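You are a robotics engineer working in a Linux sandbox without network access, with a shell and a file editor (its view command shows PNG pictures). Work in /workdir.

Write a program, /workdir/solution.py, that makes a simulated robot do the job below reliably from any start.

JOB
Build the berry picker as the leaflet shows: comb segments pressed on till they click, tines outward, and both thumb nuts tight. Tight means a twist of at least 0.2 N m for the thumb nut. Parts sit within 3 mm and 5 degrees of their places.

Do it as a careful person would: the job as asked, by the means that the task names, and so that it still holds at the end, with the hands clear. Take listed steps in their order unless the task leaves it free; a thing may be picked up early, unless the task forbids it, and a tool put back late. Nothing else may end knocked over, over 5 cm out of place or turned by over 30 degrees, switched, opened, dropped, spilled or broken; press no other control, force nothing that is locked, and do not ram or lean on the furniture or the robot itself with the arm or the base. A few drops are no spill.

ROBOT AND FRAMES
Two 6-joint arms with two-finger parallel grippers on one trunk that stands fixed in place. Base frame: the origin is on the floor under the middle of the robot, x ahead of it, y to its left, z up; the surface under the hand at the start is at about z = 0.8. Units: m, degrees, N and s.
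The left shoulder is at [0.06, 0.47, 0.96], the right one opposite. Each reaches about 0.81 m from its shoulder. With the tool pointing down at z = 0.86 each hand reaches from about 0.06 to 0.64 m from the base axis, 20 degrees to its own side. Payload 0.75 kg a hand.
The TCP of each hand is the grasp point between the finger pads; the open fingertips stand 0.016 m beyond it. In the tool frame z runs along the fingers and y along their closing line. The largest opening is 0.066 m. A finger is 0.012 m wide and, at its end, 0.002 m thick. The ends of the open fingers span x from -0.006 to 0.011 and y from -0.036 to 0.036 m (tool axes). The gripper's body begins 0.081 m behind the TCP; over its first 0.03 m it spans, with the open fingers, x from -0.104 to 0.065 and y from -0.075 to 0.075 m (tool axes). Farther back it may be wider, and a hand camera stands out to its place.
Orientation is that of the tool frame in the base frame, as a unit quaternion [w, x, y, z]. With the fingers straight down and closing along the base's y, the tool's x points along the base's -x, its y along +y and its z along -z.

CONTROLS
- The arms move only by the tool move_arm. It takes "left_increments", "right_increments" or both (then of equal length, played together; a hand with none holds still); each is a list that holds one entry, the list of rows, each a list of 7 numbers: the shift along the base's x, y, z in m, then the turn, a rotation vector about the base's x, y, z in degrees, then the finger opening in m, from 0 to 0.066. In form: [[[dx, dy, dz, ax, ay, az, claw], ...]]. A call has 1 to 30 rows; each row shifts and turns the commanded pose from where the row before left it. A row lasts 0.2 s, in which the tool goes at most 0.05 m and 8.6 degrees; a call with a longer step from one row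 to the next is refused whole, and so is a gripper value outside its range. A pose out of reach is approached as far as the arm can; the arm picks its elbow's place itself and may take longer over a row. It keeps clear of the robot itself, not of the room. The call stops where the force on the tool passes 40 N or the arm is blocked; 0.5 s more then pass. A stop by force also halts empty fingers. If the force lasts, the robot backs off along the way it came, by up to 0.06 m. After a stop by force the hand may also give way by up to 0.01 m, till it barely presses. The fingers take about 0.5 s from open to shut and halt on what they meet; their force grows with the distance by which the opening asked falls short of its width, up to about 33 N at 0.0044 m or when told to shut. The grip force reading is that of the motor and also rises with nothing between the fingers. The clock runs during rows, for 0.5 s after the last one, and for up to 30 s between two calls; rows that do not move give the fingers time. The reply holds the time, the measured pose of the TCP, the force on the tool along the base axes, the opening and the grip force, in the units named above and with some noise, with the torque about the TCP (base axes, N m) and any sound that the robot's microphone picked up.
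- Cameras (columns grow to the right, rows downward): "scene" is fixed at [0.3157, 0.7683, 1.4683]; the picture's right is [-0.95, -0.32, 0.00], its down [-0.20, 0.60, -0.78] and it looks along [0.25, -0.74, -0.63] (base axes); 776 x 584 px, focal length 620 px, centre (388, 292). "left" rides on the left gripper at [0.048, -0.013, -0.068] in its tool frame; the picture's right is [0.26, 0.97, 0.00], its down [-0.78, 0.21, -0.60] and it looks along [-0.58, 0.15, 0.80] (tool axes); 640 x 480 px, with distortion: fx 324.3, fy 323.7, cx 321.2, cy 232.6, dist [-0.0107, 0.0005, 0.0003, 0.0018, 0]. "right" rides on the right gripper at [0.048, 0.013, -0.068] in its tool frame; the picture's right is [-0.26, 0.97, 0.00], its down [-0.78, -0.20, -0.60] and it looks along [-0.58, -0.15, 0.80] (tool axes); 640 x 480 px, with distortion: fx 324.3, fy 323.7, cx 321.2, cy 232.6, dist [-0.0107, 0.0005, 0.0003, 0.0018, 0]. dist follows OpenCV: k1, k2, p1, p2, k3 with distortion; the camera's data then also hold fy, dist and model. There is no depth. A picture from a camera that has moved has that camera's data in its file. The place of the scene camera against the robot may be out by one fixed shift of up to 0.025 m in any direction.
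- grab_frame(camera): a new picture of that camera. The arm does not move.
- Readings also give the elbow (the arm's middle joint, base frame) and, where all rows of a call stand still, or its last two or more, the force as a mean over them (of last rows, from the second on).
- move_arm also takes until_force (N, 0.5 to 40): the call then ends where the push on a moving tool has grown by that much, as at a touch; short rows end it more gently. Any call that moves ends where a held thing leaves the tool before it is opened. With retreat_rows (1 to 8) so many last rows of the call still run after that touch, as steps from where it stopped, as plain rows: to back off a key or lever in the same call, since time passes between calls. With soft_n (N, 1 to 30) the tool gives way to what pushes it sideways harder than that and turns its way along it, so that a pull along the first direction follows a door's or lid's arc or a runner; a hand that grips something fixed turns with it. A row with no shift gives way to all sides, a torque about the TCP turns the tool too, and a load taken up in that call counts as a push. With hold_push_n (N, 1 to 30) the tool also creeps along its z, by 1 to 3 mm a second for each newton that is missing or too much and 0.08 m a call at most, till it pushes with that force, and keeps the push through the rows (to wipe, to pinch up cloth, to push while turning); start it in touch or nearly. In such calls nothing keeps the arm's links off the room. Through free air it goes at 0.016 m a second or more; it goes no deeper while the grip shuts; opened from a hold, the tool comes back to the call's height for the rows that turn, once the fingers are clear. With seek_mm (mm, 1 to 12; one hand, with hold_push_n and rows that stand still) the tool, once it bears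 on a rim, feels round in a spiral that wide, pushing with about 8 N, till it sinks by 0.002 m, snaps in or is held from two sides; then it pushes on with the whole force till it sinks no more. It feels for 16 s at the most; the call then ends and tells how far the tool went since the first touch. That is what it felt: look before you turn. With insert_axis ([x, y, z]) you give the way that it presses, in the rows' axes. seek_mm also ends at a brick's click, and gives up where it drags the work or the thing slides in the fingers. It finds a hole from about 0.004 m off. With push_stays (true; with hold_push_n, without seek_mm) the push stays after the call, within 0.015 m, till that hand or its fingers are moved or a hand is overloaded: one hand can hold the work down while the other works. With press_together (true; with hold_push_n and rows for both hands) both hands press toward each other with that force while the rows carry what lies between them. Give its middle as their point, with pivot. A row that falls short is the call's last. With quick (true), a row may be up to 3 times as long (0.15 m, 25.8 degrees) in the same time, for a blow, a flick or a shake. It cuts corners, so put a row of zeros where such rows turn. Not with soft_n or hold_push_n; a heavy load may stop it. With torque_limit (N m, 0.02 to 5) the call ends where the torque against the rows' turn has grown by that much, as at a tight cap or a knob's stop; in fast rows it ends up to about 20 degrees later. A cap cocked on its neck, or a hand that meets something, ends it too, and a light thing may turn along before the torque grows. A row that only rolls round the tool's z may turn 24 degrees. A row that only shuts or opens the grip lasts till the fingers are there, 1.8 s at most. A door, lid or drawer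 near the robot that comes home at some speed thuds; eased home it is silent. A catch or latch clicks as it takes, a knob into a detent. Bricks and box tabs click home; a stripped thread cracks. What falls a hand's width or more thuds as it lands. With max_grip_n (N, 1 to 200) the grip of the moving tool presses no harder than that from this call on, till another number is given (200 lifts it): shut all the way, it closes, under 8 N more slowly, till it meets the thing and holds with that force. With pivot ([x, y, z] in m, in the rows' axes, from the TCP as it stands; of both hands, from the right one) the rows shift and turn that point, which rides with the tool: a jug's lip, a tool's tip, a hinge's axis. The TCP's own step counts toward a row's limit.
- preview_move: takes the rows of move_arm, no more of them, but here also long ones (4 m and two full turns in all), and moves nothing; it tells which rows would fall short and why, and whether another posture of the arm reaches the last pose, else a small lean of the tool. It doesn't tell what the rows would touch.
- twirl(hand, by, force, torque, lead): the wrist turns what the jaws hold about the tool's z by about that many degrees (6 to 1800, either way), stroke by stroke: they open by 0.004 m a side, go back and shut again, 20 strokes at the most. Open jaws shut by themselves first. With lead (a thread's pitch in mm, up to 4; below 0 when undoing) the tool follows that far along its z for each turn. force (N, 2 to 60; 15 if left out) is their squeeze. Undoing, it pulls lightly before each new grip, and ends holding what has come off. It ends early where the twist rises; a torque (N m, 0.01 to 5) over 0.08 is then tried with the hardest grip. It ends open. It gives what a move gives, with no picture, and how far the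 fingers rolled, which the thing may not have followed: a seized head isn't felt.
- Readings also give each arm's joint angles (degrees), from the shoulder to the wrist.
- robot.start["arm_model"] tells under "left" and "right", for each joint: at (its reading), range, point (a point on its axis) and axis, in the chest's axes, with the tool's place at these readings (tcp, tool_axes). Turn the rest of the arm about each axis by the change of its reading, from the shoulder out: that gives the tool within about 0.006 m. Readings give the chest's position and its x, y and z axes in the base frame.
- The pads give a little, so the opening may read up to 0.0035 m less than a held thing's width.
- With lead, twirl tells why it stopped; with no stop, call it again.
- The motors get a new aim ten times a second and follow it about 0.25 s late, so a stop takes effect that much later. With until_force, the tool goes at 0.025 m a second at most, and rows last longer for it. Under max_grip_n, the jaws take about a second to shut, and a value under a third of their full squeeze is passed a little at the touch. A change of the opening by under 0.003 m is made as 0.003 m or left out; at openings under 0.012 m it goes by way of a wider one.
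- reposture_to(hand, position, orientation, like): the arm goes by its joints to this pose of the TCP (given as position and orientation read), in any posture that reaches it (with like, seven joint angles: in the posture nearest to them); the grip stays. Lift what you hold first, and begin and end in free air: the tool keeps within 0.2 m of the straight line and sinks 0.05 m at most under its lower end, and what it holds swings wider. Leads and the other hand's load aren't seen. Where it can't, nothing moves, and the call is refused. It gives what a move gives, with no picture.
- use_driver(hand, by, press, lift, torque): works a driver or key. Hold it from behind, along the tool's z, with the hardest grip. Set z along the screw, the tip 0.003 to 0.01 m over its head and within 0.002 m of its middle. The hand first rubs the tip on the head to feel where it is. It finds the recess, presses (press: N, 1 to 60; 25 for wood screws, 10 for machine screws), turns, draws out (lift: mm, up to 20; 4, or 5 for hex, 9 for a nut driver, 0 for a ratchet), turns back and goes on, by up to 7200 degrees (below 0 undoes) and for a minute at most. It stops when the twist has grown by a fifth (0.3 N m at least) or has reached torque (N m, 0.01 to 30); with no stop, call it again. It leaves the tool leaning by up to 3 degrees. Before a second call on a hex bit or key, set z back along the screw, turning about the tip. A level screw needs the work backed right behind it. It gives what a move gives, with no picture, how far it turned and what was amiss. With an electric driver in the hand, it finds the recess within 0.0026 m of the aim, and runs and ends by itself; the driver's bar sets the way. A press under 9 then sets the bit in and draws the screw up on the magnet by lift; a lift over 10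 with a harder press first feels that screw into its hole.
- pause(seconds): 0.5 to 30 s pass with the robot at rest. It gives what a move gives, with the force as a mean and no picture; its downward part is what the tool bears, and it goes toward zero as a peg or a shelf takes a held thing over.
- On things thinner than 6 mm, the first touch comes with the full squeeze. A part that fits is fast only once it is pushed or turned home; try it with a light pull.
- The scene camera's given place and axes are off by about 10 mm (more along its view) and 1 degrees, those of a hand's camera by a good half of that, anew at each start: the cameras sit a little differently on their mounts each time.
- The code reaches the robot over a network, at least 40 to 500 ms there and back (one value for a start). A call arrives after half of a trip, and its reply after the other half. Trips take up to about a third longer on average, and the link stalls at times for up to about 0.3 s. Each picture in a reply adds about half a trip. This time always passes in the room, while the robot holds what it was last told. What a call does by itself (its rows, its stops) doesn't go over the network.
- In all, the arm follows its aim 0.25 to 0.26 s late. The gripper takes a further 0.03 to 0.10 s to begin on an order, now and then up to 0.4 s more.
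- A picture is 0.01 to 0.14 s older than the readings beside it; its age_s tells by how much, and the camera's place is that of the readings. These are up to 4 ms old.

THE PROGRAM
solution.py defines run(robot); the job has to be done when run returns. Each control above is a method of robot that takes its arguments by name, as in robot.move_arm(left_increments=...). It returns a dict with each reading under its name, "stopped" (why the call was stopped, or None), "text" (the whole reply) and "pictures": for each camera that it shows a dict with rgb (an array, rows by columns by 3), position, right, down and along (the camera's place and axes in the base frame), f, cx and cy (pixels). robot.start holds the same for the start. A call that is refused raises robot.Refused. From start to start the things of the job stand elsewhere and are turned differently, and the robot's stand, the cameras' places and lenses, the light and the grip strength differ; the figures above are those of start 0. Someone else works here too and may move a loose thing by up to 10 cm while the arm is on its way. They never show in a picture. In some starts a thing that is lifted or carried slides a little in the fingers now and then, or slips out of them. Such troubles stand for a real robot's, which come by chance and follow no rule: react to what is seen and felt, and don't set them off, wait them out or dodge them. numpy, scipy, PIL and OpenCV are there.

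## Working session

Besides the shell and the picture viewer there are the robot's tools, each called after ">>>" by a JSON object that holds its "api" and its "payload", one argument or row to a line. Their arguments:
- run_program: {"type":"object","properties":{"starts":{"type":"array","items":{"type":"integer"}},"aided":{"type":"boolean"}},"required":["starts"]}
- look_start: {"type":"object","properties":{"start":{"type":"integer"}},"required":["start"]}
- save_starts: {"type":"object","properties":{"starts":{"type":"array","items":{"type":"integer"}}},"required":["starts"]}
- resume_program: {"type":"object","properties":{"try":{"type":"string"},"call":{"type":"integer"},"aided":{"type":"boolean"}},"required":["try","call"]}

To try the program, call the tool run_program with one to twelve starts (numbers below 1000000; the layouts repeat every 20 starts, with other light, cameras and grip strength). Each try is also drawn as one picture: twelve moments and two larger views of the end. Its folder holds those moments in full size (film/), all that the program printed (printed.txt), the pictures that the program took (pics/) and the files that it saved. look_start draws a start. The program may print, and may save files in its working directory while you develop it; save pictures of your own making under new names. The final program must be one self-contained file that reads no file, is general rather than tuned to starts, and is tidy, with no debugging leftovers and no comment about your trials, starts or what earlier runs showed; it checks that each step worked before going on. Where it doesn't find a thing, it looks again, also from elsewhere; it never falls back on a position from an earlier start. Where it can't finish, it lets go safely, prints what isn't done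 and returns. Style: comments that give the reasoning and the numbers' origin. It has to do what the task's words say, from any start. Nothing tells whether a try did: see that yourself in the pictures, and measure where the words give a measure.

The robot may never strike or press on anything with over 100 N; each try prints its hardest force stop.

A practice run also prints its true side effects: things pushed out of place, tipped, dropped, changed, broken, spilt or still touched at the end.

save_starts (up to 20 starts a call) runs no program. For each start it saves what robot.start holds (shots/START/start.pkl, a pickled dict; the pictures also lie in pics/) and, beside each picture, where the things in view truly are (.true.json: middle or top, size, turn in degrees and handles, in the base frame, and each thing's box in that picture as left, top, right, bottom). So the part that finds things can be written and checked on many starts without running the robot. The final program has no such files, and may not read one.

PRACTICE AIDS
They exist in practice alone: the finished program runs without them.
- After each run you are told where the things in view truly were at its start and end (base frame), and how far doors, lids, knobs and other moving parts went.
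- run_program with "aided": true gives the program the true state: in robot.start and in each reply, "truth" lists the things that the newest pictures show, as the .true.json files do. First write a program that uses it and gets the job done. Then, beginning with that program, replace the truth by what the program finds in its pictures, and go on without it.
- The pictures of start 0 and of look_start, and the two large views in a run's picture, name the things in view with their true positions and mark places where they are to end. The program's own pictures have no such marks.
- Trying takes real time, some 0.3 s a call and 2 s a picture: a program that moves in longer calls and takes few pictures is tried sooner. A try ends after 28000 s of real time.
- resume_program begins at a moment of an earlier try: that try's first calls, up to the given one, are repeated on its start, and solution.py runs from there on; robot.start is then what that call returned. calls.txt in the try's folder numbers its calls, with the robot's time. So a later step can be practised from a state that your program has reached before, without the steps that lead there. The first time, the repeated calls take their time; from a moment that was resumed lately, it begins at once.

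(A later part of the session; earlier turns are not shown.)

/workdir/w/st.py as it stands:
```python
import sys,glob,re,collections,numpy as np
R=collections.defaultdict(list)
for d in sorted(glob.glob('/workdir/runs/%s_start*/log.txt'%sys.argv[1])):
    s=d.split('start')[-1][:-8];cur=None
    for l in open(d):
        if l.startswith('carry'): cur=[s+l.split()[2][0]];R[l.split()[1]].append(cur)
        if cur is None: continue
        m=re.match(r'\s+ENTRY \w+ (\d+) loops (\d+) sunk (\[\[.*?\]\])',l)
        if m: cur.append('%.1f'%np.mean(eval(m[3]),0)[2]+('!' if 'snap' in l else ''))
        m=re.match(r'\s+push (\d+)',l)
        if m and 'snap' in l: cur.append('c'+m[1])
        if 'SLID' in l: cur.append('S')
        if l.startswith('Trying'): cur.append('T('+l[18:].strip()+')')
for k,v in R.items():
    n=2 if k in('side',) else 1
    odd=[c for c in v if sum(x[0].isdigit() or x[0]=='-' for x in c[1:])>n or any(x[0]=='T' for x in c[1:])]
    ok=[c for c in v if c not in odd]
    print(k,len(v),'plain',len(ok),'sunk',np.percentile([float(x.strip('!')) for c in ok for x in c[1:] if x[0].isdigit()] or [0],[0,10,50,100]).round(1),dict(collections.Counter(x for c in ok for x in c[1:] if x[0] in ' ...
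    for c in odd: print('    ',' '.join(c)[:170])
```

>>> {"api": "run_program", "payload": {
  "starts": [82,83,86,88,89,90,91,94,95,96,97,98],
  "aided": true
}}

```text
start 82: the program ran to its end; ended at 1565 s after 841 calls; force stops 0; side effects: none; picture: runs/032_start82/film.png
truly, at the start (base frame, m): clamp bar middle [0.435, -0.315, 0.829], turned -90.0 degrees; picker side middle [0.505, 0.235, 0.852], turned -90.0 degrees; picker side middle [0.505, 0.175, 0.852], turned -90.0 degrees; picker back middle [0.555, -0.295, 0.852], turned -90.0 degrees; berry gate middle [0.505, -0.295, 0.847], turned -90.0 degrees; handle plate middle [0.314, -0.358, 0.84], turned -156.0 degrees; comb segment middle [0.397, 0.311, 0.824], turned 80.0 degrees; comb segment middle [0.501, 0.104, 0.824], turned 58.0 degrees; comb segment middle [0.345, 0.211, 0.824], turned -90.0 degrees; comb segment middle [0.288, 0.166, 0.824], turned -84.0 degrees; comb segment middle [0.345, 0.115, 0.824], turned -90.0 degrees; comb segment middle [0.288, -0.161, 0.824], turned -89.0 degrees; thumb nut middle [0.282, -0.089, 0.823], turned -2.0 degrees; thumb nut middle [0.25, 0.032, 0.823], turned -71.0 degrees; picker floor middle [0.425, -0.045, 0.862], turned -90.0 degrees; side wall block middle [0.515, 0.205, 0.824], turned 0.0 degrees
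truly, at the end (base frame, m): clamp bar middle [0.372, -0.04, 0.839], turned -87.0 degrees; picker side middle [0.429, -0.098, 0.856], turned -86.0 degrees; picker side middle [0.423, 0.025, 0.856], turned -87.0 degrees; berry gate middle [0.397, -0.039, 0.86], turned 93.0 degrees; handle plate middle [0.437, -0.036, 0.912], turned 93.0 degrees; comb segment middle [0.334, -0.068, 0.834], turned -87.0 degrees; comb segment middle [0.333, -0.032, 0.834], turned -87.0 degrees; comb segment middle [0.335, -0.086, 0.834], turned -87.0 degrees; comb segment middle [0.331, 0.004, 0.834], turned -87.0 degrees; comb segment middle [0.333, -0.05, 0.834], turned -87.0 degrees; comb segment middle [0.332, -0.014, 0.834], turned -87.0 degrees; thumb nut middle [0.44, -0.097, 0.903], turned -172.0 degrees; thumb nut middle [0.434, 0.026, 0.903], turned 153.0 degrees; grow bag rim middle [0.429, 0.536, 0.993]; open grow bag middle [0.429, 0.536, 0.876], turned -90.0 degrees; back wall block middle [0.528, -0.295, 0.824], turned -90.0 degrees
, 10.0, 0, 0), ('side', -0.2, -62.1, 10.0, 1, 0), ('side', 0.2, 61.1, 10.0, 0, 0), ('back', 58.1, -0.0, 10.0, 0, 0), ('gate', -29.1, -1.5, 19.0, 180, 2), ('lid', 11.0, -0.6, 71.0, 180, 0), ('comb', -55.0, -27.1, 10.0, 0, 1), ('comb', -54.2, 8.9, 10.0, 0, 0), ('comb', -55.0, -45.2, 10.0, 0, 1), ('comb', -55.1, -9.1, 10.0, 0, 0), ('comb', -54.2, 26.9, 10.0, 0, 1), ('nut', 10.8, -61.6, 80.0, -85, 0), ('nut', 11.2, 61.5, 80.0, -120, 0)]
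CHECKPOINT 838 tight 15:53:42 cpu 201 t 1241.4 1557.3
ALL DONE

start 83: the program ran to its end; ended at 1437 s after 830 calls; force stops 0; side effects: none; picture: runs/032_start83/film.png
truly, at the start (base frame, m): clamp bar middle [0.435, -0.315, 0.829], turned -90.0 degrees; picker side middle [0.505, 0.235, 0.852], turned -90.0 degrees; picker side middle [0.505, 0.175, 0.852], turned -90.0 degrees; picker back middle [0.555, -0.295, 0.852], turned -90.0 degrees; berry gate middle [0.505, -0.295, 0.847], turned -90.0 degrees; handle plate middle [0.319, -0.319, 0.84], turned -54.0 degrees; comb segment middle [0.285, 0.296, 0.824], turned -101.0 degrees; comb segment middle [0.331, -0.007, 0.824], turned 9.0 degrees; comb segment middle [0.344, 0.211, 0.824], turned -90.0 degrees; comb segment middle [0.4, 0.305, 0.824], turned -73.0 degrees; comb segment middle [0.472, 0.082, 0.824], turned 77.0 degrees; comb segment middle [0.286, -0.175, 0.824], turned 82.0 degrees; thumb nut middle [0.452, -0.166, 0.823], turned -62.0 degrees; thumb nut middle [0.278, 0.022, 0.823], turned 128.0 degrees; picker floor middle [0.425, -0.045, 0.862], turned -90.0 degrees; picker work board middle [0.445, -0.045, 0.807], turned -90.0 degrees
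truly, at the end (base frame, m): clamp bar middle [0.372, -0.045, 0.839], turned -93.0 degrees; picker side middle [0.422, -0.11, 0.856], turned -92.0 degrees; picker side middle [0.429, 0.013, 0.856], turned -93.0 degrees; berry gate middle [0.396, -0.048, 0.86], turned 87.0 degrees; handle plate middle [0.436, -0.049, 0.912], turned 87.0 degrees; comb segment middle [0.332, -0.071, 0.834], turned -93.0 degrees; comb segment middle [0.335, 0.001, 0.834], turned -93.0 degrees; comb segment middle [0.333, -0.035, 0.834], turned -93.0 degrees; comb segment middle [0.331, -0.089, 0.834], turned -93.0 degrees; comb segment middle [0.332, -0.053, 0.834], turned -93.0 degrees; comb segment middle [0.334, -0.017, 0.834], turned -93.0 degrees; thumb nut middle [0.44, 0.013, 0.903], turned -138.0 degrees; grow bag rim middle [0.429, 0.536, 0.993]; open grow bag middle [0.429, 0.536, 0.876], turned -90.0 degrees; back wall block middle [0.528, -0.295, 0.824], turned -90.0 degrees; side wall block middle [0.515, 0.205, 0.824], turned 0.0 degrees
oor [ 0. -3. -3.] [('bar', -53.1, 0.2, 10.0, 0, 0), ('side', 0.2, -62.1, 10.0, 1, 0), ('side', 0.8, 61.1, 10.0, 0, 0), ('back', 59.1, 0.1, 10.0, 0, 0), ('gate', -29.0, -1.5, 19.0, -180, 0), ('lid', 11.0, -0.4, 71.0, -180, 0), ('comb', -53.2, -27.8, 10.0, 0, 0), ('comb', -53.9, 44.2, 10.0, 0, 0), ('comb', -54.1, 8.2, 10.0, 0, 1), ('comb', -54.1, -9.9, 10.0, 0, 0), ('nut', 12.2, -61.4, 80.0, -25, 0), ('nut', 11.8, 61.7, 80.0, -45, 0)]
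CHECKPOINT 827 tight 15:43:05 cpu 208 t 1131.5 1429.7
ALL DONE

start 86: the program ran to its end; ended at 1487 s after 865 calls; force stops 0; side effects: none; picture: runs/032_start86/film.png
truly, at the start (base frame, m): clamp bar middle [0.435, -0.215, 0.829], turned -90.0 degrees; picker side middle [0.505, 0.335, 0.852], turned -90.0 degrees; picker side middle [0.505, 0.275, 0.852], turned -90.0 degrees; picker back middle [0.555, -0.195, 0.852], turned -90.0 degrees; berry gate middle [0.505, -0.195, 0.847], turned -90.0 degrees; handle plate middle [0.317, -0.272, 0.84], turned -179.0 degrees; comb segment middle [0.344, 0.407, 0.824], turned -90.0 degrees; comb segment middle [0.344, 0.359, 0.824], turned -90.0 degrees; comb segment middle [0.344, 0.311, 0.824], turned -90.0 degrees; comb segment middle [0.342, 0.264, 0.824], turned -104.0 degrees; comb segment middle [0.358, 0.178, 0.824], turned -138.0 degrees; comb segment middle [0.268, 0.065, 0.824], turned 29.0 degrees; thumb nut middle [0.322, -0.076, 0.823], turned 170.0 degrees; thumb nut middle [0.462, -0.097, 0.823], turned 142.0 degrees; picker floor middle [0.425, 0.055, 0.862], turned -90.0 degrees; picker work board middle [0.445, 0.055, 0.807], turned -90.0 degrees
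truly, at the end (base frame, m): clamp bar middle [0.362, 0.022, 0.839], turned -97.0 degrees; picker side middle [0.408, -0.046, 0.856], turned -98.0 degrees; picker side middle [0.423, 0.075, 0.856], turned -96.0 degrees; berry gate middle [0.386, 0.018, 0.86], turned -97.0 degrees; handle plate middle [0.426, 0.013, 0.912], turned -97.0 degrees; comb segment middle [0.318, -0.018, 0.834], turned -97.0 degrees; comb segment middle [0.323, 0.017, 0.834], turned -97.0 degrees; comb segment middle [0.32, -0.001, 0.834], turned -97.0 degrees; comb segment middle [0.325, 0.035, 0.834], turned -97.0 degrees; comb segment middle [0.327, 0.053, 0.834], turned -97.0 degrees; comb segment middle [0.329, 0.071, 0.834], turned -97.0 degrees; thumb nut middle [0.435, 0.074, 0.903], turned 80.0 degrees; thumb nut middle [0.419, -0.048, 0.903], turned 114.0 degrees; grow bag rim middle [0.429, 0.636, 0.993]; side wall block middle [0.515, 0.305, 0.824], turned 0.0 degrees; back wall block middle [0.53, -0.195, 0.824], turned -91.0 degrees
0.5, 10.0, 0, 0), ('side', 0.5, -61.4, 10.0, -1, 0), ('side', 0.6, 60.5, 10.0, 1, 0), ('gate', -29.1, -0.6, 19.0, 0, 0), ('lid', 11.2, -0.6, 71.0, 0, 0), ('comb', -53.8, -44.6, 10.0, 0, 0), ('comb', -53.1, -9.2, 10.0, 0, 0), ('comb', -53.8, -27.5, 10.0, 0, 1), ('comb', -53.3, 8.9, 10.0, 0, 1), ('comb', -53.5, 27.0, 10.0, 0, 0), ('comb', -53.7, 45.1, 10.0, 0, 1), ('nut', 12.7, 61.0, 80.0, 177, 0), ('nut', 11.6, -62.0, 80.0, -149, 0)]
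CHECKPOINT 862 tight 15:52:54 cpu 225 t 1420.1 1478.9
ALL DONE

start 88: the program ran to its end; ended at 1492 s after 828 calls; force stops 0; side effects: none; picture: runs/032_start88/film.png
truly, at the start (base frame, m): clamp bar middle [0.425, -0.362, 0.829], turned 78.0 degrees; picker side middle [0.505, 0.235, 0.852], turned -90.0 degrees; picker side middle [0.505, 0.175, 0.852], turned -90.0 degrees; picker back middle [0.555, -0.295, 0.852], turned -90.0 degrees; berry gate middle [0.505, -0.295, 0.847], turned -90.0 degrees; handle plate middle [0.321, -0.363, 0.84], turned -85.0 degrees; comb segment middle [0.345, 0.307, 0.824], turned -90.0 degrees; comb segment middle [0.345, 0.259, 0.824], turned -90.0 degrees; comb segment middle [0.292, 0.044, 0.824], turned 84.0 degrees; comb segment middle [0.302, 0.155, 0.824], turned 130.0 degrees; comb segment middle [0.459, 0.112, 0.824], turned 89.0 degrees; comb segment middle [0.44, 0.07, 0.824], turned -88.0 degrees; thumb nut middle [0.346, -0.217, 0.823], turned -59.0 degrees; thumb nut middle [0.259, -0.199, 0.823], turned 73.0 degrees; back wall block middle [0.53, -0.295, 0.824], turned -90.0 degrees; picker floor middle [0.425, -0.045, 0.862], turned -90.0 degrees
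truly, at the end (base frame, m): clamp bar middle [0.372, -0.045, 0.839], turned -93.0 degrees; picker side middle [0.43, 0.013, 0.856], turned -93.0 degrees; picker side middle [0.424, -0.11, 0.856], turned -92.0 degrees; berry gate middle [0.396, -0.046, 0.86], turned 87.0 degrees; handle plate middle [0.438, -0.049, 0.912], turned -93.0 degrees; comb segment middle [0.332, -0.088, 0.834], turned -93.0 degrees; comb segment middle [0.333, -0.07, 0.834], turned -93.0 degrees; comb segment middle [0.336, 0.002, 0.834], turned -93.0 degrees; comb segment middle [0.333, -0.052, 0.834], turned -93.0 degrees; comb segment middle [0.335, -0.016, 0.834], turned -93.0 degrees; comb segment middle [0.334, -0.034, 0.834], turned -93.0 degrees; thumb nut middle [0.435, -0.11, 0.903], turned -89.0 degrees; thumb nut middle [0.441, 0.013, 0.903], turned 33.0 degrees; grow bag rim middle [0.429, 0.536, 0.993]; open grow bag middle [0.429, 0.536, 0.876], turned -90.0 degrees; back wall block middle [0.528, -0.295, 0.824], turned -90.0 degrees
 61.1, 10.0, 0, 0), ('side', 1.2, -62.0, 10.0, 1, 0), ('back', 60.0, 1.1, 10.0, 0, 0), ('gate', -28.1, 0.5, 19.0, -180, 3), ('lid', 12.0, -0.4, 71.0, 0, 0), ('comb', -53.3, -44.9, 10.0, 0, 0), ('comb', -53.2, -26.8, 10.0, 0, 0), ('comb', -54.0, 45.2, 10.0, 0, 0), ('comb', -54.2, -8.9, 10.0, 0, 0), ('comb', -54.1, 27.2, 10.0, 0, 0), ('comb', -54.1, 9.2, 10.0, 0, 1), ('nut', 12.2, -61.4, 80.0, 4, 0), ('nut', 11.8, 61.7, 80.0, 126, 0)]
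CHECKPOINT 825 tight 16:01:47 cpu 198 t 1188.1 1485.0
ALL DONE

start 89: the program ran to its end; ended at 1551 s after 797 calls; force stops 0; side effects: none; picture: runs/032_start89/film.png
truly, at the start (base frame, m): clamp bar middle [0.443, -0.29, 0.829], turned 81.0 degrees; picker side middle [0.505, 0.235, 0.852], turned -90.0 degrees; picker side middle [0.505, 0.175, 0.852], turned -90.0 degrees; picker back middle [0.555, -0.295, 0.852], turned -90.0 degrees; berry gate middle [0.505, -0.295, 0.847], turned -90.0 degrees; handle plate middle [0.335, -0.325, 0.84], turned -90.0 degrees; comb segment middle [0.267, 0.287, 0.824], turned 178.0 degrees; comb segment middle [0.421, 0.321, 0.824], turned -121.0 degrees; comb segment middle [0.362, 0.205, 0.824], turned -76.0 degrees; comb segment middle [0.252, -0.027, 0.824], turned 169.0 degrees; comb segment middle [0.252, 0.138, 0.824], turned 165.0 degrees; comb segment middle [0.345, 0.067, 0.824], turned -90.0 degrees; thumb nut middle [0.282, -0.152, 0.823], turned 84.0 degrees; picker floor middle [0.425, -0.045, 0.862], turned -90.0 degrees; picker work board middle [0.445, -0.045, 0.807], turned -90.0 degrees; back wall block middle [0.53, -0.295, 0.824], turned -90.0 degrees
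truly, at the end (base frame, m): clamp bar middle [0.365, -0.04, 0.839], turned -91.0 degrees; picker side middle [0.42, 0.021, 0.856], turned -91.0 degrees; picker side middle [0.417, -0.102, 0.856], turned -91.0 degrees; berry gate middle [0.389, -0.04, 0.86], turned 89.0 degrees; handle plate middle [0.43, -0.041, 0.912], turned 89.0 degrees; comb segment middle [0.326, -0.067, 0.834], turned -91.0 degrees; comb segment middle [0.325, -0.085, 0.834], turned -91.0 degrees; comb segment middle [0.326, -0.031, 0.834], turned -91.0 degrees; comb segment middle [0.327, 0.005, 0.834], turned -91.0 degrees; comb segment middle [0.326, -0.049, 0.834], turned -91.0 degrees; comb segment middle [0.326, -0.013, 0.834], turned -91.0 degrees; thumb nut middle [0.429, -0.103, 0.903], turned -116.0 degrees; thumb nut middle [0.431, 0.02, 0.903], turned 133.0 degrees; grow bag rim middle [0.429, 0.536, 0.993]; open grow bag middle [0.429, 0.536, 0.876], turned -90.0 degrees; back wall block middle [0.529, -0.295, 0.824], turned -90.0 degrees
0, 0, 0), ('side', -0.9, -61.0, 10.0, 0, 0), ('back', 59.0, -1.0, 10.0, -180, 0), ('gate', -30.0, 0.5, 19.0, -180, 0), ('lid', 11.0, 0.2, 71.0, -180, 0), ('comb', -54.0, -27.6, 10.0, 0, 1), ('comb', -54.7, -45.6, 10.0, 0, 0), ('comb', -54.7, 8.4, 10.0, 0, 0), ('comb', -54.3, 44.4, 10.0, 0, 0), ('comb', -54.3, -9.6, 10.0, 0, 0), ('comb', -55.0, 26.4, 10.0, 0, 0), ('nut', 11.1, -61.8, 80.0, -25, 0), ('nut', 10.9, 61.2, 80.0, -136, 0)]
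CHECKPOINT 794 tight 16:00:39 cpu 191 t 1218.6 1542.9
ALL DONE

start 90: the program ran to its end; ended at 1664 s after 875 calls; force stops 0; side effects: none; picture: runs/032_start90/film.png
truly, at the start (base frame, m): clamp bar middle [0.485, -0.265, 0.829], turned -90.0 degrees; picker side middle [0.555, 0.285, 0.852], turned -90.0 degrees; picker side middle [0.555, 0.225, 0.852], turned -90.0 degrees; picker back middle [0.605, -0.245, 0.852], turned -90.0 degrees; berry gate middle [0.555, -0.245, 0.847], turned -90.0 degrees; handle plate middle [0.363, -0.366, 0.84], turned 165.0 degrees; comb segment middle [0.392, 0.26, 0.824], turned -70.0 degrees; comb segment middle [0.394, 0.309, 0.824], turned -90.0 degrees; comb segment middle [0.331, 0.065, 0.824], turned -72.0 degrees; comb segment middle [0.394, 0.213, 0.824], turned -90.0 degrees; comb segment middle [0.499, -0.094, 0.824], turned -77.0 degrees; comb segment middle [0.48, 0.149, 0.824], turned -4.0 degrees; thumb nut middle [0.312, -0.195, 0.823], turned 60.0 degrees; thumb nut middle [0.375, -0.02, 0.823], turned 140.0 degrees; picker floor middle [0.475, 0.005, 0.862], turned -90.0 degrees; picker work board middle [0.495, 0.005, 0.807], turned -90.0 degrees
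truly, at the end (base frame, m): clamp bar middle [0.395, 0.007, 0.839], turned -94.0 degrees; picker side middle [0.444, -0.058, 0.856], turned -94.0 degrees; picker side middle [0.453, 0.064, 0.856], turned -94.0 degrees; berry gate middle [0.418, 0.004, 0.86], turned -95.0 degrees; handle plate middle [0.46, 0.003, 0.912], turned 85.0 degrees; comb segment middle [0.357, 0.019, 0.834], turned -94.0 degrees; comb segment middle [0.356, 0.001, 0.834], turned -94.0 degrees; comb segment middle [0.358, 0.037, 0.834], turned -94.0 degrees; comb segment middle [0.36, 0.055, 0.834], turned -94.0 degrees; comb segment middle [0.354, -0.017, 0.834], turned -94.0 degrees; comb segment middle [0.353, -0.035, 0.834], turned -94.0 degrees; thumb nut middle [0.456, -0.059, 0.903], turned -132.0 degrees; thumb nut middle [0.465, 0.064, 0.903], turned 56.0 degrees; grow bag rim middle [0.479, 0.586, 0.993]; open grow bag middle [0.479, 0.586, 0.876], turned -90.0 degrees
1.2, 10.0, 0, 0), ('side', -0.3, 61.1, 10.0, 0, 0), ('back', 58.1, 0.1, 10.0, 0, 0), ('gate', -31.0, -1.2, 19.0, -1, 3), ('lid', 11.0, 0.8, 71.0, 179, 0), ('comb', -54.4, 9.5, 10.0, 0, 0), ('comb', -54.1, -8.5, 10.0, 0, 0), ('comb', -54.7, 27.6, 10.0, 0, 0), ('comb', -53.9, 45.7, 10.0, 0, 1), ('comb', -54.9, -26.6, 10.0, 0, 0), ('comb', -54.6, -44.6, 10.0, 0, 0), ('nut', 11.3, -61.4, 80.0, -38, 0), ('nut', 11.7, 62.0, 80.0, 150, 0)]
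CHECKPOINT 872 tight 15:57:08 cpu 225 t 1320.0 1656.3
ALL DONE

start 91: the program ran to its end; ended at 1815 s after 844 calls; force stops 0; side effects: none; picture: runs/032_start91/film.png
truly, at the start (base frame, m): clamp bar middle [0.435, -0.315, 0.829], turned -90.0 degrees; picker side middle [0.505, 0.235, 0.852], turned -90.0 degrees; picker side middle [0.505, 0.175, 0.852], turned -90.0 degrees; picker back middle [0.555, -0.295, 0.852], turned -90.0 degrees; berry gate middle [0.505, -0.295, 0.847], turned -90.0 degrees; handle plate middle [0.33, -0.341, 0.84], turned -117.0 degrees; comb segment middle [0.283, 0.298, 0.824], turned 12.0 degrees; comb segment middle [0.497, 0.313, 0.824], turned 102.0 degrees; comb segment middle [0.365, 0.266, 0.824], turned 107.0 degrees; comb segment middle [0.345, 0.163, 0.824], turned -90.0 degrees; comb segment middle [0.282, -0.067, 0.824], turned 79.0 degrees; comb segment middle [0.345, 0.067, 0.824], turned -90.0 degrees; thumb nut middle [0.326, 0.012, 0.823], turned 11.0 degrees; thumb nut middle [0.379, 0.11, 0.823], turned 166.0 degrees; picker floor middle [0.425, -0.045, 0.862], turned -90.0 degrees; picker work board middle [0.445, -0.045, 0.807], turned -90.0 degrees
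truly, at the end (base frame, m): clamp bar middle [0.369, -0.046, 0.839], turned -93.0 degrees; picker side middle [0.419, -0.111, 0.856], turned -92.0 degrees; picker side middle [0.426, 0.012, 0.856], turned -92.0 degrees; berry gate middle [0.393, -0.049, 0.86], turned 87.0 degrees; handle plate middle [0.434, -0.05, 0.912], turned 87.0 degrees; comb segment middle [0.328, -0.089, 0.834], turned -93.0 degrees; comb segment middle [0.33, -0.053, 0.834], turned -93.0 degrees; comb segment middle [0.331, -0.017, 0.834], turned -93.0 degrees; comb segment middle [0.33, -0.035, 0.834], turned -93.0 degrees; comb segment middle [0.332, 0.001, 0.834], turned -93.0 degrees; comb segment middle [0.329, -0.071, 0.834], turned -93.0 degrees; thumb nut middle [0.431, -0.111, 0.903], turned 8.0 degrees; thumb nut middle [0.437, 0.012, 0.903], turned -103.0 degrees; grow bag rim middle [0.429, 0.536, 0.993]; open grow bag middle [0.429, 0.536, 0.876], turned -90.0 degrees; back wall block middle [0.53, -0.295, 0.824], turned -90.0 degrees
 10.0, 1, 0), ('side', -0.2, 61.1, 10.0, 1, 0), ('back', 59.1, 0.1, 10.0, 0, 0), ('gate', -30.0, -1.6, 19.0, -180, 0), ('lid', 11.0, -0.4, 71.0, -180, 0), ('comb', -54.3, -44.9, 10.0, 0, 1), ('comb', -54.2, -8.9, 10.0, 0, 0), ('comb', -55.0, 27.1, 10.0, 0, 0), ('comb', -55.1, 9.1, 10.0, 0, 1), ('comb', -55.0, 45.2, 10.0, 0, 1), ('comb', -54.2, -26.9, 10.0, 0, 0), ('nut', 11.2, -61.5, 80.0, 101, 0), ('nut', 10.8, 61.6, 80.0, -10, 0)]
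CHECKPOINT 841 tight 16:01:01 cpu 186 t 1442.5 1806.4
ALL DONE

start 94: the program ran to its end; ended at 1539 s after 879 calls; force stops 0; side effects: none; picture: runs/032_start94/film.png
truly, at the start (base frame, m): clamp bar middle [0.472, -0.346, 0.829], turned -85.0 degrees; picker side middle [0.555, 0.135, 0.852], turned -90.0 degrees; picker side middle [0.555, 0.075, 0.852], turned -90.0 degrees; picker back middle [0.605, -0.395, 0.852], turned -90.0 degrees; berry gate middle [0.555, -0.395, 0.847], turned -90.0 degrees; handle plate middle [0.432, -0.523, 0.84], turned 173.0 degrees; comb segment middle [0.454, 0.22, 0.824], turned 125.0 degrees; comb segment middle [0.315, 0.118, 0.824], turned 1.0 degrees; comb segment middle [0.395, 0.111, 0.824], turned -90.0 degrees; comb segment middle [0.445, -0.052, 0.824], turned 91.0 degrees; comb segment middle [0.395, 0.015, 0.824], turned -90.0 degrees; comb segment middle [0.348, -0.171, 0.824], turned -8.0 degrees; thumb nut middle [0.3, -0.254, 0.823], turned -23.0 degrees; thumb nut middle [0.32, -0.385, 0.823], turned -74.0 degrees; picker floor middle [0.475, -0.145, 0.862], turned -90.0 degrees; side wall block middle [0.565, 0.105, 0.824], turned 0.0 degrees
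truly, at the end (base frame, m): clamp bar middle [0.369, -0.09, 0.839], turned -90.0 degrees; picker side middle [0.423, -0.152, 0.856], turned -91.0 degrees; picker side middle [0.423, -0.03, 0.856], turned -90.0 degrees; berry gate middle [0.392, -0.091, 0.86], turned -90.0 degrees; handle plate middle [0.435, -0.091, 0.912], turned 90.0 degrees; comb segment middle [0.331, -0.135, 0.834], turned -90.0 degrees; comb segment middle [0.331, -0.081, 0.834], turned -90.0 degrees; comb segment middle [0.331, -0.117, 0.834], turned -90.0 degrees; comb segment middle [0.331, -0.063, 0.834], turned -90.0 degrees; comb segment middle [0.331, -0.099, 0.834], turned -90.0 degrees; comb segment middle [0.331, -0.045, 0.834], turned -90.0 degrees; thumb nut middle [0.435, -0.03, 0.903], turned 1.0 degrees; thumb nut middle [0.435, -0.152, 0.903], turned -91.0 degrees; grow bag rim middle [0.479, 0.436, 0.993]; open grow bag middle [0.479, 0.436, 0.876], turned -90.0 degrees; picker floor middle [0.423, -0.091, 0.862], turned -90.0 degrees
 -61.0, 10.0, -1, 0), ('side', 0.0, 61.0, 10.0, 0, 0), ('back', 59.0, 0.0, 10.0, -1, 0), ('gate', -29.0, 0.0, 19.0, 0, 3), ('lid', 12.0, 0.0, 71.0, 180, 0), ('comb', -53.5, -44.0, 10.0, 0, 0), ('comb', -53.5, 10.0, 10.0, 0, 0), ('comb', -53.5, -26.0, 10.0, 0, 1), ('comb', -53.5, 28.0, 10.0, 0, 1), ('comb', -53.5, -8.0, 10.0, 0, 1), ('comb', -53.5, 46.0, 10.0, 0, 1), ('nut', 12.0, 61.0, 80.0, 91, 0), ('nut', 12.0, -61.0, 80.0, -1, 0)]
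CHECKPOINT 876 tight 15:50:21 cpu 258 t 714.4 1532.5
ALL DONE

start 95: the program ran to its end; ended at 1704 s after 920 calls; force stops 0; side effects: none; picture: runs/032_start95/film.png
truly, at the start (base frame, m): clamp bar middle [0.515, -0.061, 0.829], turned 10.0 degrees; picker side middle [0.555, 0.335, 0.852], turned -90.0 degrees; picker side middle [0.555, 0.275, 0.852], turned -90.0 degrees; picker back middle [0.605, -0.195, 0.852], turned -90.0 degrees; berry gate middle [0.555, -0.195, 0.847], turned -90.0 degrees; handle plate middle [0.385, -0.225, 0.84], turned -90.0 degrees; comb segment middle [0.412, 0.358, 0.824], turned 81.0 degrees; comb segment middle [0.298, 0.081, 0.824], turned -4.0 degrees; comb segment middle [0.394, 0.263, 0.824], turned -90.0 degrees; comb segment middle [0.326, 0.194, 0.824], turned -52.0 degrees; comb segment middle [0.522, 0.194, 0.824], turned 135.0 degrees; thumb nut middle [0.392, -0.119, 0.823], turned 35.0 degrees; thumb nut middle [0.378, -0.043, 0.823], turned 155.0 degrees; picker floor middle [0.475, 0.055, 0.862], turned -90.0 degrees; picker work board middle [0.495, 0.055, 0.807], turned -90.0 degrees; back wall block middle [0.58, -0.195, 0.824], turned -90.0 degrees
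truly, at the end (base frame, m): clamp bar middle [0.385, 0.005, 0.839], turned -87.0 degrees; picker side middle [0.437, 0.068, 0.856], turned -86.0 degrees; picker side middle [0.442, -0.054, 0.856], turned -87.0 degrees; berry gate middle [0.411, 0.006, 0.86], turned -88.0 degrees; handle plate middle [0.45, 0.008, 0.912], turned 92.0 degrees; comb segment middle [0.347, -0.023, 0.834], turned -88.0 degrees; comb segment middle [0.344, 0.049, 0.834], turned -88.0 degrees; comb segment middle [0.348, -0.041, 0.834], turned -88.0 degrees; comb segment middle [0.345, 0.031, 0.834], turned -88.0 degrees; comb segment middle [0.347, -0.005, 0.834], turned -88.0 degrees; comb segment middle [0.346, 0.013, 0.834], turned -88.0 degrees; thumb nut middle [0.448, 0.07, 0.903], turned -115.0 degrees; thumb nut middle [0.453, -0.053, 0.903], turned 30.0 degrees; grow bag rim middle [0.479, 0.636, 0.993]
.1, 10.0, 1, 0), ('side', 0.1, 60.0, 10.0, 2, 0), ('side', 0.8, -62.1, 10.0, 1, 0), ('back', 59.0, -0.1, 10.0, -179, 0), ('gate', -28.1, -1.0, 19.0, 0, 3), ('lid', 11.0, -0.4, 71.0, 180, 0), ('comb', -54.5, -27.8, 10.0, 0, 0), ('comb', -55.0, 44.3, 10.0, 0, 1), ('comb', -54.6, 26.3, 10.0, 0, 0), ('comb', -53.9, -9.8, 10.0, 0, 0), ('comb', -54.3, 8.2, 10.0, 0, 0), ('nut', 11.2, 61.6, 80.0, -27, 0), ('nut', 11.9, -61.5, 80.0, 118, 0)]
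CHECKPOINT 917 tight 16:03:35 cpu 237 t 1342.9 1697.0
ALL DONE

start 96: the program ran to its end; ended at 2354 s after 1265 calls; force stops 5, the hardest at 44 N; side effects: none; picture: runs/032_start96/film.png
truly, at the start (base frame, m): clamp bar middle [0.358, -0.241, 0.829], turned -65.0 degrees; picker side middle [0.505, 0.235, 0.852], turned -90.0 degrees; picker side middle [0.505, 0.175, 0.852], turned -90.0 degrees; picker back middle [0.555, -0.295, 0.852], turned -90.0 degrees; berry gate middle [0.505, -0.295, 0.847], turned -90.0 degrees; handle plate middle [0.335, -0.42, 0.84], turned -76.0 degrees; comb segment middle [0.429, 0.321, 0.824], turned 78.0 degrees; comb segment middle [0.345, 0.259, 0.824], turned -90.0 degrees; comb segment middle [0.274, 0.159, 0.824], turned -167.0 degrees; comb segment middle [0.28, -0.067, 0.824], turned 28.0 degrees; comb segment middle [0.449, 0.091, 0.824], turned 33.0 degrees; comb segment middle [0.366, 0.115, 0.824], turned -1.0 degrees; thumb nut middle [0.268, 0.017, 0.823], turned 79.0 degrees; thumb nut middle [0.262, -0.173, 0.823], turned -46.0 degrees; picker floor middle [0.425, -0.045, 0.862], turned -90.0 degrees; picker work board middle [0.445, -0.045, 0.807], turned -90.0 degrees
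truly, at the end (base frame, m): clamp bar middle [0.354, -0.042, 0.839], turned 78.0 degrees; picker side middle [0.394, -0.114, 0.856], turned -102.0 degrees; picker side middle [0.419, 0.006, 0.856], turned -101.0 degrees; berry gate middle [0.378, -0.047, 0.86], turned 78.0 degrees; handle plate middle [0.417, -0.056, 0.912], turned 78.0 degrees; comb segment middle [0.307, -0.078, 0.835], turned -102.0 degrees; comb segment middle [0.31, -0.061, 0.834], turned -102.0 degrees; comb segment middle [0.321, -0.008, 0.834], turned -102.0 degrees; comb segment middle [0.325, 0.01, 0.834], turned -102.0 degrees; comb segment middle [0.314, -0.043, 0.834], turned -102.0 degrees; comb segment middle [0.318, -0.025, 0.834], turned -102.0 degrees; thumb nut middle [0.431, 0.004, 0.903], turned 172.0 degrees; thumb nut middle [0.405, -0.116, 0.903], turned -80.0 degrees; grow bag rim middle [0.429, 0.536, 0.993]; open grow bag middle [0.429, 0.536, 0.876], turned -90.0 degrees; side wall block middle [0.515, 0.205, 0.824], turned 0.0 degrees
10.0, 0, 0), ('side', -0.5, 60.2, 10.0, 1, 0), ('back', 58.5, -0.9, 10.0, 0, 0), ('gate', -29.6, -0.2, 19.0, -180, 0), ('lid', 10.4, -0.9, 71.0, -180, 0), ('comb', -54.1, -45.2, 11.0, 0, 0), ('comb', -54.7, -28.0, 10.0, 0, 0), ('comb', -55.0, 26.1, 10.0, 0, 0), ('comb', -54.8, 44.6, 10.0, 0, 0), ('comb', -54.5, -9.6, 10.0, 0, 0), ('comb', -54.4, 8.9, 10.0, 0, 0), ('nut', 11.6, 60.7, 80.0, -86, 0), ('nut', 11.1, -62.0, 80.0, 22, 0)]
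CHECKPOINT 1262 tight 16:23:11 cpu 622 t 2037.2 2347.3
ALL DONE

start 97: the program ran to its end; ended at 1401 s after 801 calls; force stops 0; side effects: none; picture: runs/032_start97/film.png
truly, at the start (base frame, m): clamp bar middle [0.485, -0.217, 0.829], turned -74.0 degrees; picker side middle [0.555, 0.285, 0.852], turned -90.0 degrees; picker side middle [0.555, 0.225, 0.852], turned -90.0 degrees; picker back middle [0.605, -0.245, 0.852], turned -90.0 degrees; berry gate middle [0.555, -0.245, 0.847], turned -90.0 degrees; handle plate middle [0.364, -0.332, 0.84], turned -174.0 degrees; comb segment middle [0.367, 0.373, 0.824], turned 67.0 degrees; comb segment middle [0.394, 0.309, 0.824], turned -90.0 degrees; comb segment middle [0.386, 0.244, 0.824], turned 137.0 degrees; comb segment middle [0.545, 0.377, 0.824], turned 80.0 degrees; comb segment middle [0.394, 0.165, 0.824], turned -90.0 degrees; comb segment middle [0.387, 0.124, 0.824], turned -76.0 degrees; thumb nut middle [0.378, -0.116, 0.823], turned -163.0 degrees; thumb nut middle [0.424, -0.205, 0.823], turned -111.0 degrees; picker floor middle [0.475, 0.005, 0.862], turned -90.0 degrees; picker work board middle [0.495, 0.005, 0.807], turned -90.0 degrees
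truly, at the end (base frame, m): clamp bar middle [0.387, 0.012, 0.839], turned 80.0 degrees; picker side middle [0.45, 0.063, 0.856], turned -99.0 degrees; picker side middle [0.43, -0.058, 0.856], turned -99.0 degrees; berry gate middle [0.409, 0.007, 0.86], turned -99.0 degrees; handle plate middle [0.452, 0.001, 0.912], turned 81.0 degrees; comb segment middle [0.356, 0.062, 0.834], turned -99.0 degrees; comb segment middle [0.345, -0.009, 0.834], turned -99.0 degrees; comb segment middle [0.35, 0.027, 0.834], turned -99.0 degrees; comb segment middle [0.342, -0.027, 0.834], turned -99.0 degrees; comb segment middle [0.353, 0.045, 0.834], turned -99.0 degrees; comb segment middle [0.347, 0.009, 0.834], turned -99.0 degrees; thumb nut middle [0.462, 0.062, 0.903], turned 116.0 degrees; thumb nut middle [0.442, -0.06, 0.903], turned -135.0 degrees; grow bag rim middle [0.479, 0.586, 0.993]; open grow bag middle [0.479, 0.586, 0.876], turned -90.0 degrees
, 10.0, 0, 0), ('side', -0.3, -61.8, 10.0, 0, 0), ('back', 58.9, -0.8, 10.0, 0, 0), ('gate', -31.2, -0.9, 19.0, 0, 4), ('lid', 12.2, -0.1, 71.0, 180, 0), ('comb', -53.7, 45.1, 10.0, 0, 1), ('comb', -53.5, -26.7, 10.0, 0, 1), ('comb', -54.1, 9.6, 10.0, 0, 0), ('comb', -53.6, -45.0, 10.0, 0, 0), ('comb', -54.0, 27.9, 10.0, 0, 0), ('comb', -54.3, -8.6, 10.0, 0, 0), ('nut', 12.5, 61.7, 80.0, -145, 0), ('nut', 11.8, -61.9, 80.0, -36, 0)]
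CHECKPOINT 798 tight 15:44:39 cpu 181 t 1096.6 1393.2
ALL DONE

start 98: the program ran to its end; ended at 1364 s after 803 calls; force stops 0; side effects: none; picture: runs/032_start98/film.png
truly, at the start (base frame, m): clamp bar middle [0.435, -0.315, 0.829], turned -90.0 degrees; picker side middle [0.505, 0.235, 0.852], turned -90.0 degrees; picker side middle [0.505, 0.175, 0.852], turned -90.0 degrees; picker back middle [0.555, -0.295, 0.852], turned -90.0 degrees; berry gate middle [0.505, -0.295, 0.847], turned -90.0 degrees; handle plate middle [0.324, -0.415, 0.84], turned 130.0 degrees; comb segment middle [0.345, 0.307, 0.824], turned -90.0 degrees; comb segment middle [0.345, 0.259, 0.824], turned -90.0 degrees; comb segment middle [0.345, 0.211, 0.824], turned -90.0 degrees; comb segment middle [0.345, 0.163, 0.824], turned -90.0 degrees; comb segment middle [0.366, 0.076, 0.824], turned 54.0 degrees; comb segment middle [0.291, -0.021, 0.824], turned 178.0 degrees; thumb nut middle [0.325, -0.257, 0.823], turned 85.0 degrees; thumb nut middle [0.476, -0.15, 0.823], turned 129.0 degrees; picker floor middle [0.425, -0.045, 0.862], turned -90.0 degrees; side wall block middle [0.515, 0.205, 0.824], turned 0.0 degrees
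truly, at the end (base frame, m): clamp bar middle [0.367, -0.043, 0.839], turned -89.0 degrees; picker side middle [0.421, -0.104, 0.856], turned -90.0 degrees; picker side middle [0.421, 0.019, 0.856], turned -90.0 degrees; berry gate middle [0.391, -0.045, 0.86], turned 90.0 degrees; handle plate middle [0.433, -0.043, 0.912], turned -90.0 degrees; comb segment middle [0.329, -0.088, 0.834], turned -90.0 degrees; comb segment middle [0.329, -0.07, 0.834], turned -90.0 degrees; comb segment middle [0.329, -0.016, 0.834], turned -90.0 degrees; comb segment middle [0.329, -0.034, 0.834], turned -90.0 degrees; comb segment middle [0.329, -0.052, 0.834], turned -90.0 degrees; comb segment middle [0.329, 0.002, 0.834], turned -90.0 degrees; thumb nut middle [0.433, 0.019, 0.903], turned 109.0 degrees; thumb nut middle [0.433, -0.104, 0.903], turned 96.0 degrees; grow bag rim middle [0.429, 0.536, 0.993]; open grow bag middle [0.429, 0.536, 0.876], turned -90.0 degrees; back wall block middle [0.529, -0.295, 0.824], turned -90.0 degrees
 [-3.  3.  0.] [('bar', -55.0, -1.0, 10.0, 1, 0), ('side', -1.0, -62.0, 10.0, 0, 0), ('side', -1.0, 61.0, 10.0, 0, 0), ('back', 58.0, 0.0, 10.0, 0, 0), ('gate', -31.0, -3.0, 19.0, 180, 0), ('lid', 11.0, -1.0, 71.0, 0, 0), ('comb', -54.5, -46.0, 10.0, 0, 0), ('comb', -54.5, -28.0, 10.0, 0, 0), ('comb', -54.5, 26.0, 10.0, 0, 0), ('comb', -54.5, 44.0, 10.0, 0, 0), ('nut', 11.0, 61.0, 80.0, -161, 0), ('nut', 11.0, -62.0, 80.0, -174, 0)]
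CHECKPOINT 800 tight 15:47:25 cpu 209 t 1079.1 1357.0
ALL DONE
```

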